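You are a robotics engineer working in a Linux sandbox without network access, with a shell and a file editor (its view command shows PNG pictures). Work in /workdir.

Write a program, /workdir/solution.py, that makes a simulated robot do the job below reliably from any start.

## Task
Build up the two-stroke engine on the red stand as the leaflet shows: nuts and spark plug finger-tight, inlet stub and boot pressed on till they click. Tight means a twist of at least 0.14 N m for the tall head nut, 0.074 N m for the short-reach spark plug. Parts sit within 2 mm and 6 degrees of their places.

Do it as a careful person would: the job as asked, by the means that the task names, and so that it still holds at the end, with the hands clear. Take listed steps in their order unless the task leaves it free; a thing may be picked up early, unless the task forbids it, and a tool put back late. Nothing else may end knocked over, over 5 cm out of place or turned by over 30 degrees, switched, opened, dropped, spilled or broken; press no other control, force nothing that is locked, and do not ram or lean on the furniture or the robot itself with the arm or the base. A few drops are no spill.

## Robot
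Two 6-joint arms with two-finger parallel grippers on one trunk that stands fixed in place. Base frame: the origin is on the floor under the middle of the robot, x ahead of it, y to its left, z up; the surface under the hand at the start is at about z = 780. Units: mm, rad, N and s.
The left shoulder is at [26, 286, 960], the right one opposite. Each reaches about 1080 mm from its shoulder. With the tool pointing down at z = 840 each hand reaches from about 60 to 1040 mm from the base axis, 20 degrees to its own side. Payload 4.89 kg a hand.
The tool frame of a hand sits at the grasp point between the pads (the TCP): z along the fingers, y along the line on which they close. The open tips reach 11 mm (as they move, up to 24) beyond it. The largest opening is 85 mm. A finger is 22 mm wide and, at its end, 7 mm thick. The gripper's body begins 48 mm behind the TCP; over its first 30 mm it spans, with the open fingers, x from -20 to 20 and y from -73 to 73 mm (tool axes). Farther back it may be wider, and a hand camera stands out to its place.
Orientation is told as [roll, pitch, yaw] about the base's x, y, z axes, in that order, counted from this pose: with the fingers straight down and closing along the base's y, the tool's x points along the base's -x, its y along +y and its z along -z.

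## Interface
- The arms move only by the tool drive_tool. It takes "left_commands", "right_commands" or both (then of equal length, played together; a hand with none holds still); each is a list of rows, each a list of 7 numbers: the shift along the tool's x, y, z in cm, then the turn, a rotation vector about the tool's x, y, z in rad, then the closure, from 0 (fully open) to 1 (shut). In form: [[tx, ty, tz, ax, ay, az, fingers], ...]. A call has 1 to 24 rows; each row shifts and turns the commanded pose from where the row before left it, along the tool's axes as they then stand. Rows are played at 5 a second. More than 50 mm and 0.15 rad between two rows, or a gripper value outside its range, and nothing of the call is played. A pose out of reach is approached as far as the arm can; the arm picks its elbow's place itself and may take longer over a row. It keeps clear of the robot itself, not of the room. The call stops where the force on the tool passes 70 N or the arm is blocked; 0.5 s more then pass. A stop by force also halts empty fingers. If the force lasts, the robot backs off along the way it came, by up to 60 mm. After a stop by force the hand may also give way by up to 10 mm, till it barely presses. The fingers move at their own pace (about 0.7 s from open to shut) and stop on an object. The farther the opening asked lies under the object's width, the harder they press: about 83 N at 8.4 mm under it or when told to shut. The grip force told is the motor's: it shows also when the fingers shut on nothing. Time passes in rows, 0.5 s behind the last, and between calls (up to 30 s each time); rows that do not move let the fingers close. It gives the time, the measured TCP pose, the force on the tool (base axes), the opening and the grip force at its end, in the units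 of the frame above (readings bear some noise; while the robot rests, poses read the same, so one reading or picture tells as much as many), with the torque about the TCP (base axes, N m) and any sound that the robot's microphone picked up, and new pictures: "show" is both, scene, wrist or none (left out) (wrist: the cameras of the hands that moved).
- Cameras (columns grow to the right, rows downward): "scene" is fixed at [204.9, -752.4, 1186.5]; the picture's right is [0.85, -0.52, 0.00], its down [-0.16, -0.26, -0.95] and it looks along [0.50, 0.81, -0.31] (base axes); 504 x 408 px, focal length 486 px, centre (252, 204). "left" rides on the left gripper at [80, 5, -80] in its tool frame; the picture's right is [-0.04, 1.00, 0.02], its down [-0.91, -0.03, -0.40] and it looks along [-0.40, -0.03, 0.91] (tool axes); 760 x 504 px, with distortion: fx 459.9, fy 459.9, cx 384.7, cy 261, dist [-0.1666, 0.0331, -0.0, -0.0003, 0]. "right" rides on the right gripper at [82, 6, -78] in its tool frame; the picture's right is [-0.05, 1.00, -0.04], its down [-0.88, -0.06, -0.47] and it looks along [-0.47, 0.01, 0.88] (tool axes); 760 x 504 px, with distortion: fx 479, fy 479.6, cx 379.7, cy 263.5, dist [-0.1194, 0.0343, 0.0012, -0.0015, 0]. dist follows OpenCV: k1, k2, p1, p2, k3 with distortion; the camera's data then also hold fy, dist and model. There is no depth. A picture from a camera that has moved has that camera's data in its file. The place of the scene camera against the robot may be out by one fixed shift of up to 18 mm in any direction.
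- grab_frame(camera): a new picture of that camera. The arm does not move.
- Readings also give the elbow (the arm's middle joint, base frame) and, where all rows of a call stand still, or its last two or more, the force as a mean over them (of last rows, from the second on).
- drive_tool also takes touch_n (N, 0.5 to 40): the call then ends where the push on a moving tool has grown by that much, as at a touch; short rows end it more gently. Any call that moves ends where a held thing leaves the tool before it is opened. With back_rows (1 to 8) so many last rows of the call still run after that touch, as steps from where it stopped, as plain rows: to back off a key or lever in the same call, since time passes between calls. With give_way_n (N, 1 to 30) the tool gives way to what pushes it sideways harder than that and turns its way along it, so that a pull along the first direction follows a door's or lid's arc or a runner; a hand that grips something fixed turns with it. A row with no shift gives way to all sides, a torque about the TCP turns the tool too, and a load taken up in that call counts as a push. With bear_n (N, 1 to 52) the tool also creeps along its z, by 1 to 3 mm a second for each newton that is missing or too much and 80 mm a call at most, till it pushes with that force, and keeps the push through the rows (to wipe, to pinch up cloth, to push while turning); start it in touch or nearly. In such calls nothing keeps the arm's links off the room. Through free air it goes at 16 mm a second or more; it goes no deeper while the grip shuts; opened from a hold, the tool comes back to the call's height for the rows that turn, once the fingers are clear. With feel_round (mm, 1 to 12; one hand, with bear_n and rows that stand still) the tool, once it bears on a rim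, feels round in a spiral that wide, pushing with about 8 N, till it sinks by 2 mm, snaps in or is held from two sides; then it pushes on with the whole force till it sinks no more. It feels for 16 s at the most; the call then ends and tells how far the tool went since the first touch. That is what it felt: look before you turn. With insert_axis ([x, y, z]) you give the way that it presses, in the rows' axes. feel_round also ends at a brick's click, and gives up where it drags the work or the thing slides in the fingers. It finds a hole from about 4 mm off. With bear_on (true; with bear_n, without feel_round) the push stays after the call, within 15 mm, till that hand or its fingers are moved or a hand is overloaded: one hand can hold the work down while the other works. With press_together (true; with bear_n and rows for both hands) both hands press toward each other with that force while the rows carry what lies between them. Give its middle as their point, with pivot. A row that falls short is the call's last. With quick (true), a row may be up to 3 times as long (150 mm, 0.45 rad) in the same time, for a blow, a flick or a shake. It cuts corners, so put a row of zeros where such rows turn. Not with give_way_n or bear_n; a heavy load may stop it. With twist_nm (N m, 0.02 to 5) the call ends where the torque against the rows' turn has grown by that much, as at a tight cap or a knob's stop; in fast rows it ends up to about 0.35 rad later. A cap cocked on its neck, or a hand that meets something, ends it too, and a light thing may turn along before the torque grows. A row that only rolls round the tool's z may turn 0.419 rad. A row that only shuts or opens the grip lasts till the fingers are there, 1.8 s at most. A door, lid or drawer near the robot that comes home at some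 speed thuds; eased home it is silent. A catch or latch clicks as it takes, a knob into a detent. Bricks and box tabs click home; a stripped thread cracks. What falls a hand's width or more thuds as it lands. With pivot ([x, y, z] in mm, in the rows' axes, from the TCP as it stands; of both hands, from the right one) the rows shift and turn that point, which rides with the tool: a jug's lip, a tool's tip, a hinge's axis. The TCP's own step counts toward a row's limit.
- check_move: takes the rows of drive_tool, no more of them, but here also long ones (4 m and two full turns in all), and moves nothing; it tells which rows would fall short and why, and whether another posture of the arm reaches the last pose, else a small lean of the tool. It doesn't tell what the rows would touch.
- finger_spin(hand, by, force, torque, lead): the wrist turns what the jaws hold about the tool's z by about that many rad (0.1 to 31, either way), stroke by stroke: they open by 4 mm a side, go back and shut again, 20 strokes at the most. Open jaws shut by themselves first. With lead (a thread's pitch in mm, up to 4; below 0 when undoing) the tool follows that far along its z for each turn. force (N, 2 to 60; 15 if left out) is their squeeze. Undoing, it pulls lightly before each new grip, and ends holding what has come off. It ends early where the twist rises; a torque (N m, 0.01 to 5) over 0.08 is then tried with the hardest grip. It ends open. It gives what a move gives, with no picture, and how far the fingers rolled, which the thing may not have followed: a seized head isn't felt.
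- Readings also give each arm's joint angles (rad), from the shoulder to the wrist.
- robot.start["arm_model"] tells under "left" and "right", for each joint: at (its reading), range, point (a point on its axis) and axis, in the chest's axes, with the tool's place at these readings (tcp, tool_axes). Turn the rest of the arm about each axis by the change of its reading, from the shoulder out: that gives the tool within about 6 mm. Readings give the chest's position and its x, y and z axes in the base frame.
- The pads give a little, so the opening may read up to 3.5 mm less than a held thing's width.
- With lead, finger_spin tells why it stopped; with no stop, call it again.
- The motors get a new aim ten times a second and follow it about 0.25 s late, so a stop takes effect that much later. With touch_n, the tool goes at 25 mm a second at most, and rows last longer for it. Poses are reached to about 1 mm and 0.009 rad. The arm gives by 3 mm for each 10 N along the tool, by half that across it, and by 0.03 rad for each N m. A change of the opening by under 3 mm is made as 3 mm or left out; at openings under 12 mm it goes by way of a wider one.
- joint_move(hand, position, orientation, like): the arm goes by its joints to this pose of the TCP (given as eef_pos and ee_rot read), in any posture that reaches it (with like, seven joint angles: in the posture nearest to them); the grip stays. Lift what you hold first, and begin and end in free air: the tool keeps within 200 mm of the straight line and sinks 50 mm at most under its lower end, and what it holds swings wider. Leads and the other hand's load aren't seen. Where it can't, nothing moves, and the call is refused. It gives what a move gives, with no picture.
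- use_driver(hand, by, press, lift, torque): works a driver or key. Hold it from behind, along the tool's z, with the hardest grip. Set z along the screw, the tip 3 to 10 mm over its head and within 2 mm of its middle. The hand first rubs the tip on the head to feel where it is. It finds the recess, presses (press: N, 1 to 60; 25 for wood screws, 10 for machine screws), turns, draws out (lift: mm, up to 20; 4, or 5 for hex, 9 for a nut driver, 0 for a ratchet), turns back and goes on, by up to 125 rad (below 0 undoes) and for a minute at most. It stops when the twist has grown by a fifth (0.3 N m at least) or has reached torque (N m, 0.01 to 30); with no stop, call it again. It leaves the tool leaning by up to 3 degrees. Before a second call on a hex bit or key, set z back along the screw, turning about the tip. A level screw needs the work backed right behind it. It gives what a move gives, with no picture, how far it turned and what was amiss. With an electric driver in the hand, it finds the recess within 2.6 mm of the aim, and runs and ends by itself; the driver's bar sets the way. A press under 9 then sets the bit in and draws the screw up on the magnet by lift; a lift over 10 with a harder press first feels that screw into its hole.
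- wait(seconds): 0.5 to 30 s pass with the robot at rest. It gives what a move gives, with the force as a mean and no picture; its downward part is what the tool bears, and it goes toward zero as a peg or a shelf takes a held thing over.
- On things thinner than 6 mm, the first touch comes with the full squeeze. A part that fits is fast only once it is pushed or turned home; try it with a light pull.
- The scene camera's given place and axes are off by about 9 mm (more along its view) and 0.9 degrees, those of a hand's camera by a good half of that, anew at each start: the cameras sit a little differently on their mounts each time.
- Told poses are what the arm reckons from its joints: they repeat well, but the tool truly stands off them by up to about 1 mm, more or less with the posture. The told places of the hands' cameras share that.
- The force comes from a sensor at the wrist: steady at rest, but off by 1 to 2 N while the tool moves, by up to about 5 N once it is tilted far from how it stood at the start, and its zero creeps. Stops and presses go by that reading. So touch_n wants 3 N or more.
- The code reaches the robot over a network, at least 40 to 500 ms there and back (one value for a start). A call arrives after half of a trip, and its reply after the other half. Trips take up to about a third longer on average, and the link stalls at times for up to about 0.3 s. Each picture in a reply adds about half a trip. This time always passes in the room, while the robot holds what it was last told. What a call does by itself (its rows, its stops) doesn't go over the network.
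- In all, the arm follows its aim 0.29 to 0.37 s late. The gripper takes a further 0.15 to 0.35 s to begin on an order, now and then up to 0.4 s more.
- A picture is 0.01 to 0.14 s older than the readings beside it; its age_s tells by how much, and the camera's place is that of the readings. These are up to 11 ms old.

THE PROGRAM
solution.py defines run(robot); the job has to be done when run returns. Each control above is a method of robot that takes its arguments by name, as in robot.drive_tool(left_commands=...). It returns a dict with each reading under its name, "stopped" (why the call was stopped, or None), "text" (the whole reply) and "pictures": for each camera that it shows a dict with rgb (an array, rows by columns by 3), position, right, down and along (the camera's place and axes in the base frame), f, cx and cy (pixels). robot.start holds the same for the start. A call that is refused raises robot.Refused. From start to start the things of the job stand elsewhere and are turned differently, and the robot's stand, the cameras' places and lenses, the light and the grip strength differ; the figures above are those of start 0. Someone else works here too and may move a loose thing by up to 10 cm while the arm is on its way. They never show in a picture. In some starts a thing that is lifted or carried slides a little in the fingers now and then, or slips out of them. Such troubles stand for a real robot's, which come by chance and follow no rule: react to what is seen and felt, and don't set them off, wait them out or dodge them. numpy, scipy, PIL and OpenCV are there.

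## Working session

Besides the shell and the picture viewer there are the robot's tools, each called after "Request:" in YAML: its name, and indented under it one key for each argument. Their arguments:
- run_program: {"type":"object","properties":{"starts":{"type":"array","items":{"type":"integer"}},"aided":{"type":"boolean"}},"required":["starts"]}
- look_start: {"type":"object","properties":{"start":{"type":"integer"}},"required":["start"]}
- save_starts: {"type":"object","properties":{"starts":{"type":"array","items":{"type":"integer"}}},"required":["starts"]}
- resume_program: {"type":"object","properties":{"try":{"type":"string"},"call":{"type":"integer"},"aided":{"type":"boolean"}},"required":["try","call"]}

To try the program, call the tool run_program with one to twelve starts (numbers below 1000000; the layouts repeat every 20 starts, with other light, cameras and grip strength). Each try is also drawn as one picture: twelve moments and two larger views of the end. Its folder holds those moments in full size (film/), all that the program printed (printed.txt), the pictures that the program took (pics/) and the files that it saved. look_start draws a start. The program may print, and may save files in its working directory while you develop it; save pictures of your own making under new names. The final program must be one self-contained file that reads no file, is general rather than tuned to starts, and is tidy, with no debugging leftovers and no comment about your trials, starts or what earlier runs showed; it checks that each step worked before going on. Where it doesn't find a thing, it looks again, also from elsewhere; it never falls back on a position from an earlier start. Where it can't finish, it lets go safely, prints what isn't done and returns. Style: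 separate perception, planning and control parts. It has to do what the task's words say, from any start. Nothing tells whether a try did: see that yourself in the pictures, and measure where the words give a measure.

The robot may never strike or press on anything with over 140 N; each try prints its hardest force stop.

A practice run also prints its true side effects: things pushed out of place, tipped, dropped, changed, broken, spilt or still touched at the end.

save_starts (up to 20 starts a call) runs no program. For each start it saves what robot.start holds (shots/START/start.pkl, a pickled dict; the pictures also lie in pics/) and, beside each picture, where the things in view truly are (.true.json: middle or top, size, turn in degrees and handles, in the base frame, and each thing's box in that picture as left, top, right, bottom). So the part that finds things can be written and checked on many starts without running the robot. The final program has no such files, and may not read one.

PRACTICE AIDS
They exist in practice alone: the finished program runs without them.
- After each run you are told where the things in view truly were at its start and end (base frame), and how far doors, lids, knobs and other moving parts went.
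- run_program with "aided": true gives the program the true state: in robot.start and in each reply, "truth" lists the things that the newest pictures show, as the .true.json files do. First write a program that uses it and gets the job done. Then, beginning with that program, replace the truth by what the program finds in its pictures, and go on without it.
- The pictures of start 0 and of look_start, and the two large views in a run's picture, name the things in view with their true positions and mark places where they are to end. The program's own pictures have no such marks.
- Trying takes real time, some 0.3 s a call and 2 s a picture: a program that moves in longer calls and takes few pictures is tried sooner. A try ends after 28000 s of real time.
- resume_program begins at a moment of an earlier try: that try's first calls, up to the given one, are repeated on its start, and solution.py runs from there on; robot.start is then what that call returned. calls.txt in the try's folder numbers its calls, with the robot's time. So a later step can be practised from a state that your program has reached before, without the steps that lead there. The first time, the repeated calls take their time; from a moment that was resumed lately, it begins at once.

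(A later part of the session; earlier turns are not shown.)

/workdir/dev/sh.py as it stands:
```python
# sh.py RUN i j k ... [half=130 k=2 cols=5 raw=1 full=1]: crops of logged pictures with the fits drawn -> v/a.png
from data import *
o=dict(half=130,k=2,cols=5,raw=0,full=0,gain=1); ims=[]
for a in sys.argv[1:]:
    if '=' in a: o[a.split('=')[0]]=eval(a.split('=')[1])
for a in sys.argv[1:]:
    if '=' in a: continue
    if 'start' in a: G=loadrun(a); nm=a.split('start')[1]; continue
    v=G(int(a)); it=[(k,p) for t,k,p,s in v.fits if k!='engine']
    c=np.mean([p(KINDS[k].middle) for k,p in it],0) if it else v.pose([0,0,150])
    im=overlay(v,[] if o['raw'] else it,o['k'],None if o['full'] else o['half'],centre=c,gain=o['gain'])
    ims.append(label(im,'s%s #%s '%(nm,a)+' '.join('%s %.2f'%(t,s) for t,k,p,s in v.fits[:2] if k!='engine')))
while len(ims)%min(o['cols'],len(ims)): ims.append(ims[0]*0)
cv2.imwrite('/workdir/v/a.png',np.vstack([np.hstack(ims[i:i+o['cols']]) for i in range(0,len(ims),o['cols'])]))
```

```bash
cd /workdir && head -12 runs/027_start122/printed.txt | cut -c1-110; grep follow runs/027_start122/printed.txt | head -5; cd dev; python3 sh.py 027_start122 26 37 39 88 full=1 k=1 cols=2
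```

```text
  engine 0.55 [474.77 -44.96 780.  ] y92.4 t0.0 s 1.0818
  cal 6 1096 0.18 [ 0.65 -0.95 -0.74] [4.96 2.2  0.75]
  engine 0.57 [470.38 -43.12 786.06] y92.3 t0.0 s 1.0675
  cal 11 1819 0.22 [ 0.31 -0.9  -1.11] [ 4.9   3.61 -1.45]
  engine 0.58 [470.36 -43.11 786.03] y92.5 t0.0 s 1.0685
  search bo70 wa90 wa89 wa89 wa87 in76 do70 re72 nu54 nu52 sp49 nu48 do57 nu47
  cal 9 2484 0.14 [ 5.62  2.17 -7.66] [-3.16  5.62  1.58]
  search he95 ba86 ba93 he68
  exhaust 1 2 lead 1 [-88.0]
  exhaust 1 2 lead 1 [-88.0]
  exhaust 2 -88 lead 18 [-88.0]
  exhaust 3 -88 lead 50 [-88.0]
    follow 0.58 [0.05 0.03 0.  ] 0.01
    follow 0.76 [ 0.16 -0.01  0.  ] 0.04
    follow 0.60 [0.03 0.02 0.  ] -0.10
    follow 0.59 [-0.13 -0.14  0.  ] 0.02
    follow 0.60 [0.11 0.11 0.  ] -0.03
```

View /workdir/v/a.png

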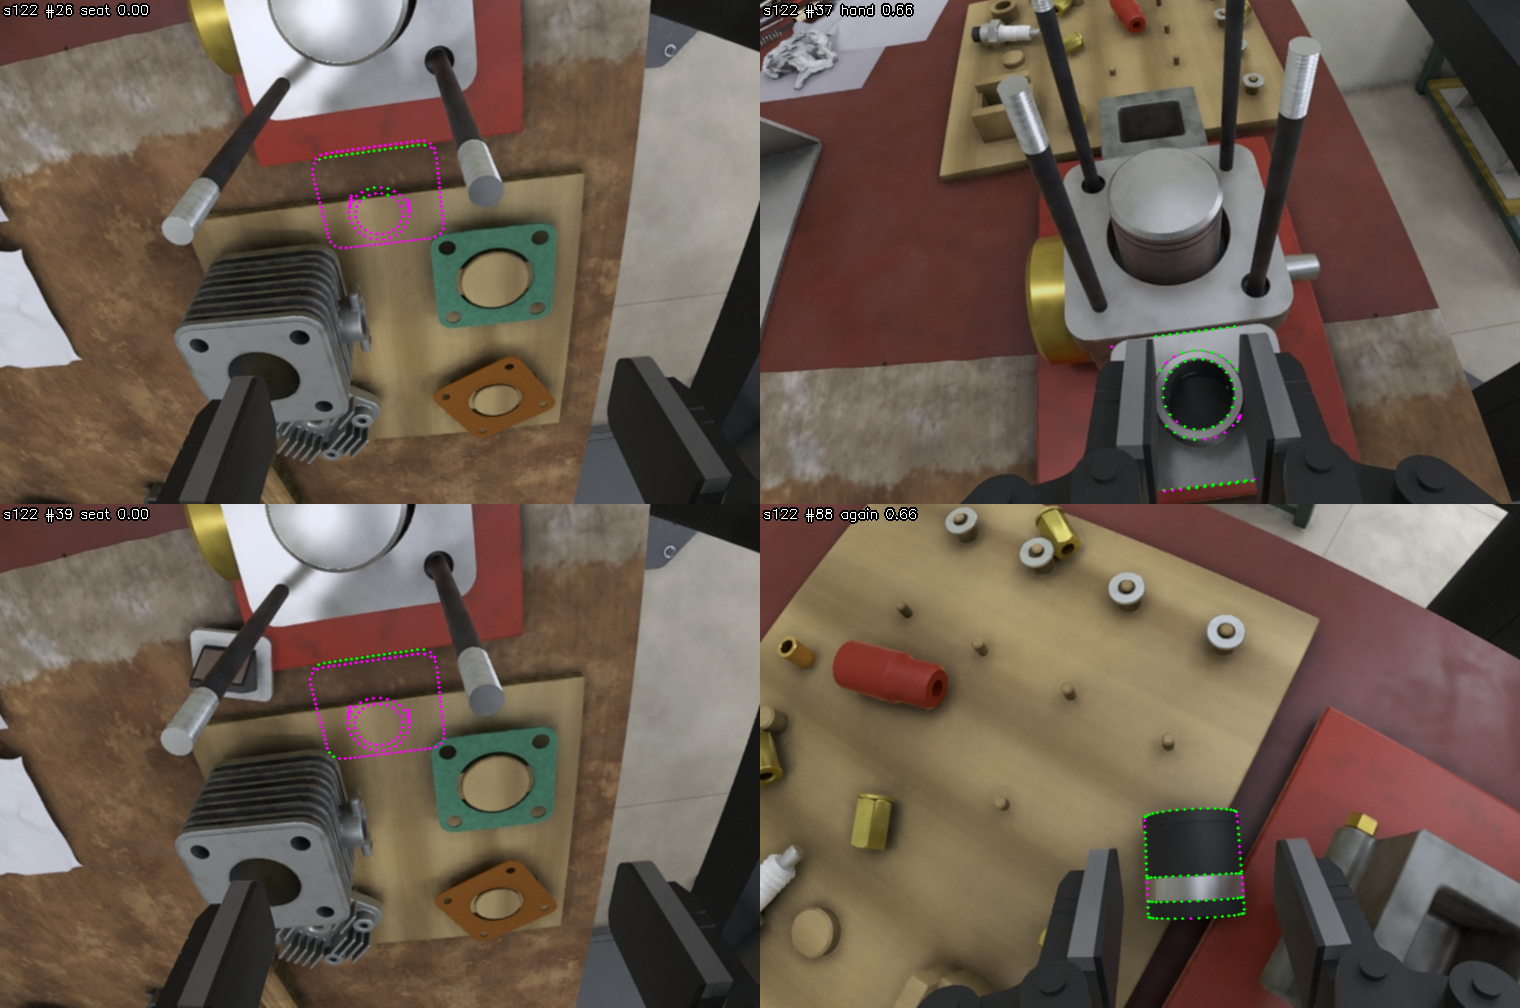

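```bash
cd /workdir && wc -l src/*.py && cat mk.sh
```

```text
   113 src/a_geometry.py
   154 src/b_camera.py
   307 src/c_shapes.py
   100 src/d_fit.py
   208 src/e_search.py
   155 src/e_world.py
    61 src/f_plan.py
    77 src/f_room.py
   276 src/f_steps.py
   134 src/g_arm.py
   169 src/h_looks.py
   258 src/i_hands.py
    81 src/j_job.py
  2093 total
#!/bin/bash
# mk.sh            -> the final program;  mk.sh dev/x.py ... -> library + helpers + experiment
cd /workdir
if [ $# = 0 ]; then cat src/*.py > solution.py; else cat src/*.py dev/dbg.py "$@" > solution.py; fi
python3 -m py_compile solution.py
```

```bash
cd /workdir && cat src/e_world.py
```

```text
# =====================================================================================
# Perception: what is known of the bench
# =====================================================================================

def spot_engine(view, table_z):
    """The engine, roughly, in one picture from afar."""
    places = busiest(CRANKCASE, grid(view.on_level([view.centre], table_z)[0], 280, 9), [view], 0.5)
    guesses = sweep(CRANKCASE.shape, stances(CRANKCASE, 1.0), places, [view], 9, 6)
    return measure_engine(guesses, [view], 0)


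def measure_engine(guesses, views, rise):
    doubt = leeway((9, 9, rise), (0, 0, 0.2), 0.05)
    poses = [fit(CRANKCASE.shape, guess, views, doubt, (), (12, 9, 6, 4, 3, 2, 2), np.zeros(3)) for guess in guesses]
    return best_of(rated(CRANKCASE, pose, views) for pose in poses)


def find_engine(rough, views):
    """The engine's place and size, from calibrated views and a rough pose."""
    poses = [Pose(UP * z, rough.R, size) for size in (0.95, 1.0, 1.05) for z in range(-24, 25, 6)]
    return measure_engine(sweep(CRANKCASE.shape, poses, grid(rough.p, 48, 6), views, 6, 3), views, 9)


class Bench:
    """The engine with the parts put on it so far, the two boards, and the parts that still lie about."""

    def __init__(self, engine):
        self.engine = engine                    # its pose; the origin is on the table
        self.fitted = {}                        # for each step done, the part's pose in the engine's frame
        self.boards = {}
        self.loose = []
        self.doubted = []                       # things that a close look did not bear out

    def of_kind(self, kind):
        return [thing for thing in self.loose if thing.kind is kind]

    def engine_shape(self):
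        shape = Shape().join(CRANKCASE.shape)
        for step, pose in self.fitted.items():
            shape.join(step.kind.shape, pose)
        return shape

    def covers(self):
        return [(self.engine_shape(), self.engine)]

    def bodies(self, things):
        return self.covers() + [(thing.kind.shape, thing.pose) for thing in [*self.boards.values(), *things]]

    def relief(self, centre, cell, *without):
        bodies = self.bodies(thing for thing in self.loose if thing not in without)
        known = np.vstack([[(0, -700, 0), (0, 700, 0)]] + [pose(shape.corners[0]) for shape, pose in bodies])
        return Relief(self.engine.p[2], bodies, centre, cell, known)

    def seat(self, step):
        """The pose in which the step's part belongs."""
        foot = np.array(step.seat, float)
        for done, pose in self.fitted.items():
            if done.kind is step.on:
                foot[:2] = pose(UP * (foot[2] + step.meets - pose.p[2]))[:2]
        return self.engine @ Pose(foot)

    def follow_engine(self, views, about, covers=(), shift=4.0):
        """Corrects the engine's pose by what the pictures show of it round a point. Returns how well it then fits."""
        about = self.engine.inverse()(about)
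        shape = self.engine_shape().near(about, 110)
        doubt = leeway((shift, shift, 0.0), (0, 0, shift / 100))
        guesses, reaches = [self.engine], (4, 3, 2, 2)
        if shift > 1:
            middle = at_height(self.engine(about), self.engine.p[2] + 100)
            turned = [Pose(np.zeros(3), turn_z(yaw)) @ self.engine.shifted(-middle) for yaw in (-0.06, 0, 0.06)]
            guesses, reaches = guesses + sweep(shape, turned, grid(middle, 21, 3), views, 3, 2), (9, 6, 4, 3, 2, 2)
        poses = [fit(shape, guess, views, doubt, covers, reaches, about) for guess in guesses]
        scores = [support(shape, pose, views, covers) for pose in poses]
        if max(scores) > 0.25:
            self.engine = poses[np.argmax(scores)]
        return max(scores)

    def on_seat(self, step, views):
        """The part that the pictures show on the step's seat, or on the way down to it."""
        kind, seat, covers = step.kind, self.seat(step), self.covers()
        doubt = leeway((1, 1, 3), (0.02, 0.02, 0.03 if kind.folds else 0.3))
        best = Thing(kind, seat)
        for z in np.arange(0, step.meets, 3):
            if z < 8 or best.sureness < 1:
                guesses = rolled(kind, seat @ Pose(UP * z))
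                poses = [fit(kind.shape, guess, views, doubt, covers, (4, 3, 2, 2)) for guess in guesses]
                best = best_of([best] + [rated(kind, pose, views, covers) for pose in poses])
        return best

    def search(self, wanted, centre, reach, views):
        """Finds things that rest on the table, the tray or the engine, or across a low edge."""
        covers = self.covers() + [(TRAY.shape, self.boards[TRAY].pose)]
        ground = Relief(self.engine.p[2], covers, centre, 2.0, cells=400)
        fitted = [Thing(step.kind, self.engine @ pose) for step, pose in self.fitted.items()]
        known = [*self.loose, *self.boards.values(), *fitted, Thing(CRANKCASE, self.engine)]
        known += [Thing(WASHER, self.seat(step)) for step in STEPS if step.kind is WASHER]   # bare seats look alike

        def places_for(kind):
            places = grid(at_height(centre, 0), reach, kind.step)
            for thing in known:
                if thing.kind is kind:
                    places = places[norm((places - thing.middle)[:, :2]) > 8]
            low, high = ground.heights(places, -6), ground.heights(places, 20)
            edge = (high - low > 4) & (high - low < 18)
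            levels = np.r_[ground.heights(places), high[edge], (low + high)[edge] / 2]
            return np.vstack([places, places[edge], places[edge]]) + np.outer(levels, UP)

        seen = [grounded(thing, ground.heights(thing.middle[None])[0], views, covers) for kind, count in wanted.items()
                for thing in candidates(kind, places_for(kind), views, self.engine.scale, count, covers)]
        return pick_out(wanted, [credited(thing, ground, views, covers, self.doubted) for thing in seen], known)

    def find_tray(self, centre, views):
        places = grid(at_height(centre, self.engine.p[2]), 150, TRAY.step)
        guesses = sweep(TRAY.shape, stances(TRAY, self.engine.scale), places, views, TRAY.step, 8)
        level = dict(rise=0.0, tilt=0.0)
        return best_of(right_way_round(refine(TRAY, guess, views, **level), views, **level) for guess in guesses)

    def place_rack(self):
        """The rack lies under the two gaskets."""
        base, head = (self.of_kind(kind)[0].pose.p for kind in (BASE_GASKET, HEAD_GASKET))
        scale = self.engine.scale
        self.boards[RACK] = Thing(RACK, Pose(base - UP * RACK.height * scale, turn_z(heading(base - head)), scale))

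    def doubt(self, thing):
        """Forgets a thing that was not to be had where it was seen."""
        self.loose.remove(thing)
        self.doubted.append(thing)

    def nested(self, kind):
        """The thing of this kind that lies in the tray's nest, if any."""
        to_nest = (self.boards[TRAY].pose @ NEST).inverse()
        return next((thing for thing in self.of_kind(kind) if all(np.abs(to_nest(thing.middle)[:2]) < NEST_ROOM)), None)

    def free_perches(self, thing):
        """The raised places from which a flat thing can be taken by its edges, each with how crowded it is."""
        board, spots = PERCHES[thing.kind]
        others = [other.middle for other in self.loose if other is not thing]
        spots = self.boards[board].pose(spots) if board in self.boards else []
        return [(spot, norm(spot - thing.middle) / 1000) for spot in spots if all(norm(spot - at) > 20 for at in others)]

    def free_spots(self, without, count):
        """Places on and beside the tray where a thing can be put down, each with how crowded it is."""
        tray = self.boards[TRAY].pose
        relief = self.relief(tray.p, 2.0, without)
        spots = tray(grid(np.array([40.0, 0.0, 0.0]), (140, 100), 10))
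        spots[:, 2] = relief.heights(spots)
        spots = spots[(relief.heights(spots, 14) - relief.heights(spots, -14) < 0.5) & (spots[:, 2] < tray.p[2] + 11)]
        room = sum(relief.heights(spots, r) - relief.heights(spots, -min(r, 32)) < 0.5 for r in (20, 26, 32, 40, 50))
        crowding, found = 0.4 * (5 - room) + norm(spots - without.middle) / 1000, []
        for k in np.argsort(crowding):
            if len(found) < count and all(norm(spots[k] - spot) > 35 for spot, _ in found):
                found.append((spots[k], crowding[k]))
        return found
```

```bash
cd /workdir && cat src/h_looks.py src/j_job.py
```

```text
# =====================================================================================
# Control: getting about and looking
# =====================================================================================

ROUND_ENGINE = [(-1.3, 0.2), (0, 0.65), (0, -0.4), (1.3, 0.2), (0.6, 0.5), (0, 0.15), (-0.6, 0.5), (-0.9, 0.8), (0.9, 0.8)]
FROM_ABOVE = [(1.4, -0.1), (0, 0.2), (0, -0.9), (-1.4, -0.1), (-0.7, 0.1), (0.7, 0.1), (0, -0.3), (0, 0.5)]
CLOSE_PAIR = [(-0.7, 0.15), (0.7, 0.15), (0.6, 0.5), (-0.6, 0.5), (0, 0.6)]
STRAIGHT_DOWN = [(0, -0.45), (1.4, -0.45), (-1.4, -0.45), (2.6, -0.45), (0, 0)]
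ROUND_BARREL = [(0, -0.55), (0, -0.95), (1.6, 0.0), (0, 0.2), (-1.6, 0.0), (-0.8, 0.1), (0.8, 0.1), (2.4, 0.0)]
SMALL_PARTS = (REED, STUB, DOWEL, WASHER, NUT, PLUG, BOOT)
LARGE_PARTS = (BASE_GASKET, BARREL, HEAD_GASKET, HEAD)
TABLE_Z = 780.0                 # roughly; only for aiming the first pictures
RACK_SIDE = (-30, 260, 0)       # likewise: the large parts lie to the left of the engine, the small ones to its right


class Unfinished(Exception):
    """The job cannot go on."""


class Scout:
    """Moves one hand at a time over the bench, and keeps what is known of the bench up to date."""

    def __init__(self, robot):
        self.arms = {side: Arm(robot, side) for side in ("left", "right")}
        self.arm, self.bench = self.arms["left"], None

    def use(self, side):
        """Goes on with this hand, with the other one out of its way."""
        if self.arm.side != side:
            self.park()
            self.arm = self.arms[side]

    def park(self):
        self.go(Pose(self.arm.linkage.base * [1, 1.15, 1] + [270, 0, 290], tool_axes(0)))

    def go(self, goal, carried=np.zeros((0, 3))):
        """Moves the hand over all that is in the way. `carried` are points on its load, in the tool's frame."""
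        arm = self.arm
        for _ in range(3):
            way = route(arm.linkage, self.relief(), arm.pose, goal, arm.asked_width, carried)
            stopped = arm.swing(way, 32 if len(carried) else 45)
            if stopped and (len(carried) and arm.emptied or "left the tool" not in stopped):
                raise Setback(stopped)
            if norm(goal.p - arm.pose.p) < 8:
                return
        raise Setback("the hand does not get to its place")

    def relief(self):
        """The heights of all that is known to stand about; before anything is known, a safe level."""
        return self.bench.relief(self.bench.engine.p, 2.0) if self.bench else Relief(TABLE_Z + 240, [], np.zeros(3), 2.0, cells=2)

    def look(self, target, distance, angles, count):
        """Pictures of the target from the first so many of these angles that the hand can get to."""
        arm, relief, views = self.arm, self.relief(), []
        arm.asked_width = OPEN
        for pose in viewpoints(arm.linkage, relief, arm.camera, target, distance, angles):
            with suppress(Setback):
                self.go(pose)
                views.append(arm.picture())
            if len(views) == count:
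                break
        return views

    def look_over(self, centre, reach=220):
        """Pictures from four sides of the bench round a centre."""
        return self.look(at_height(centre, self.bench.engine.p[2]), reach * self.arm.focal / 305, FROM_ABOVE, 4)

    def survey(self):
        """Calibrates both hands' cameras and finds the engine, the boards and the parts."""
        self.survey_right()
        self.survey_left()

    def survey_right(self):
        self.use("right")
        rough, far_view = self.seek_engine()
        engine_views = self.look(rough(UP * 90), 310, ROUND_ENGINE, 5)
        calibrate([far_view] + engine_views)
        self.bench = bench = Bench(find_engine(rough, engine_views).pose)
        tray, tray_views = self.seek_tray()
        tray_views += self.look_over(tray.pose.p)
        calibrate([far_view] + engine_views + tray_views)
        engine = find_engine(bench.engine, engine_views)
        if engine.sureness < 0.9:
            raise Unfinished("the engine is not seen clearly")
        bench.engine = engine.pose
        self.survey_tray(Pose(at_height(tray.pose.p, bench.engine.p[2]), tray.pose.R, bench.engine.scale), tray_views)

    def survey_tray(self, guess, views):
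        """Finds the tray and the small parts that are still wanted, afresh."""
        bench = self.bench
        bench.boards[TRAY] = refine(TRAY, guess, views, rise=0.0, tilt=0.0, reaches=(16, 12, 8, 5, 3, 2, 2))
        bench.loose = [thing for thing in bench.loose if thing.kind not in SMALL_PARTS]
        wanted = Counter(step.kind for step in STEPS if step.kind in SMALL_PARTS and step not in bench.fitted)
        self.note([thing for thing in bench.search(wanted, guess.p, 210, views) if thing.sureness > 0.87])

    def survey_left(self):
        self.use("left")
        bench = self.bench
        centre = bench.engine.p + RACK_SIDE
        views = self.look(centre, 0.95 * self.arm.focal, [(0, -0.3), (0, 0), (0, 0.3)], 1) + self.look_over(centre)
        calibrate(views + self.look(bench.engine(UP * 90), 310, ROUND_ENGINE, 4))
        self.note([thing for thing in bench.search(Counter(LARGE_PARTS), centre, (260, 190), views) if thing.sureness > 1])

    def note(self, things):
        """Adds newly found things to what is known of the bench."""
        self.bench.loose += things
        if RACK not in self.bench.boards and {BASE_GASKET, HEAD_GASKET} <= {thing.kind for thing in self.bench.loose}:
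            self.bench.place_rack()
        for thing in things:
            if thing.kind is BARREL:
                self.seek_exhaust(thing)

    def seek_exhaust(self, barrel):
        """Looks at the barrel from more and more sides, till it is plain which way round it stands."""
        views = []
        for angles in ROUND_BARREL:
            views += self.look(barrel.middle, 270, [angles], 1)
            barrel.pose, lead = exhaust_side(barrel, views)
            if lead > 40:
                return

    def seek_engine(self):
        for x, y in ((600, 0), (450, 0), (750, 0), (600, -200), (600, 200)):
            for view in self.look(np.array([x, y, TABLE_Z]), 540, [(-0.5, 0.1), (0, 0.35)], 1):
                engine = spot_engine(view, TABLE_Z)
                if engine.sureness > 0.95:
                    return engine.pose, view
        raise Unfinished("the engine is not found")

    def seek_tray(self):
        for shift in ((-40, -260, 0), (-160, -260, 0), (80, -260, 0), (-40, -420, 0)):
            centre = self.bench.engine.p + shift
            views = self.look(centre, 0.95 * self.arm.focal, [(0, -0.3), (0, 0), (0, 0.3)], 1)
            tray = views and self.bench.find_tray(centre, views)
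            if tray and tray.sureness > 1:
                return tray, views
        raise Unfinished("the tray is not found")

    def haunts(self, kind):
        """Where to look for a thing of this kind, as centres and reaches: its board first, then farther afield."""
        tray, engine = self.bench.boards[TRAY].pose.p, self.bench.engine.p
        home = tray if kind in SMALL_PARTS else engine + RACK_SIDE
        corners = np.array([(-1, -1, 0), (1, -1, 0), (1, 1, 0), (-1, 1, 0)])
        return ([(home, 220), (engine, 220)] + [(home + 65 * corner, 150) for corner in corners]
                + [(middle + 150 * corner, 220) for middle in (home, engine) for corner in corners])

    def seek(self, kind, haunts):
        """Looks for one more thing of a kind in each of these places in turn. Returns whether it is found."""
        best = Thing(kind, self.bench.engine)
        for tried, (centre, reach) in enumerate(haunts):
            views = self.look_over(centre, reach)
            best = best_of([best, *(views and self.bench.search({kind: 1}, centre, reach, views))])
            if best.sureness > 0.95 - 0.02 * tried:
                self.note([best])
                return True
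        return False

    def inspect(self, step, expected):
        """Looks at the step's seat. Returns the part's pose relative to the seat, or None if it isn't there."""
        bench = self.bench
        target = bench.seat(step)(UP * step.kind.height)
        views = self.look(target, 200, CLOSE_PAIR, 2)
        if not views:
            raise Unfinished(f"the seat of the {step.kind.name} cannot be seen")
        bench.follow_engine(views, target, [(step.kind.shape, bench.seat(step))])
        seen = bench.on_seat(step, views)
        return bench.seat(step).inverse() @ seen.pose if seen.sureness > (0.65 if expected else 1.02) else None


# =====================================================================================
# The job
# =====================================================================================

def bring_part(fitter, step, failed):
    """Takes one part of the step's kind to its seat, if need be by way of a free spot."""
    bench = fitter.bench
    for _ in range(10):
        astray, fitter.astray = fitter.astray, None
        if astray:
            fitter.seek(astray.kind, [(astray.middle, 200)])
        if not bench.of_kind(step.kind):
            if not fitter.seek(step.kind, fitter.haunts(step.kind)):
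                raise Unfinished(f"the {step.kind.name} is not found")
        planner = Planner(bench, step, fitter.arm.linkage, failed)
        transfer = planner.choose()
        if not transfer.thing and bench.nested(step.kind):
            fitter.fish_out(bench.nested(step.kind))
            continue
        if not transfer.thing:
            for thing in bench.of_kind(step.kind):
                bench.doubt(thing)
            raise Setback(f"the fingers cannot get at the {step.kind.name}")
        failed.append(transfer.grasp.grip)
        try:
            fitter.take(transfer.thing, transfer.grasp)
        except Moved as news:
            print(f"  {news}")
        failed.pop()
        if fitter.load and transfer.to_seat:
            return fitter.put_on(step, planner.placing(fitter.load.grasp) or transfer.placing)
        if fitter.load:
            fitter.put_down(transfer.grasp.tool_at(transfer.placing.part), transfer.placing.part)
    raise Setback(f"the {step.kind.name} could not be taken")


def carry_out(fitter, step):
    """Does one step of the leaflet, and sees that the part sits as it should."""
    bench = fitter.bench
    fitter.use("right" if step.kind in SMALL_PARTS else "left")
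    fitter.arm.clicked = False
    offset, failed = None, []       # the part's pose relative to its seat, once it is seen there
    for _ in range(6):
        redone = placed = offset is not None
        fastened = False
        try:
            if not placed:
                bring_part(fitter, step, failed)
                placed = True
            if step.pitch:
                fitter.screw_home(step, offset.p[2] if redone else step.rests)
            elif step.clicks or redone:
                fitter.press_on(step, offset.p[2] if redone else step.meets)
            fastened = True
        except Setback as setback:
            print(f"  {setback}")
            fitter.free_hand()
        offset = fitter.inspect(step, placed)
        if offset is None:
            fitter.astray = Thing(step.kind, bench.seat(step)) if placed else fitter.astray
            continue
        fitter.astray = None
        if offset.p[2] < (step.slack if redone else 1.7) and (fastened or not (step.clicks or step.pitch)):
            bench.fitted[step] = bench.engine.inverse() @ bench.seat(step) @ offset
            return
    raise Unfinished(f"the {step.kind.name} does not get onto its seat")


def run(robot):
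    fitter = Fitter(robot)
    try:
        fitter.survey()
        for step in STEPS:
            carry_out(fitter, step)
            print(f"{step.kind.name}: on")
    except (Unfinished, Setback, robot.Refused) as reason:
        left = [step.kind.name for step in STEPS if not fitter.bench or step not in fitter.bench.fitted]
        print(f"Stopped: {reason}. Not done: {', '.join(left)}.")
        fitter.free_hand()
    with suppress(Setback):
        fitter.park()
```

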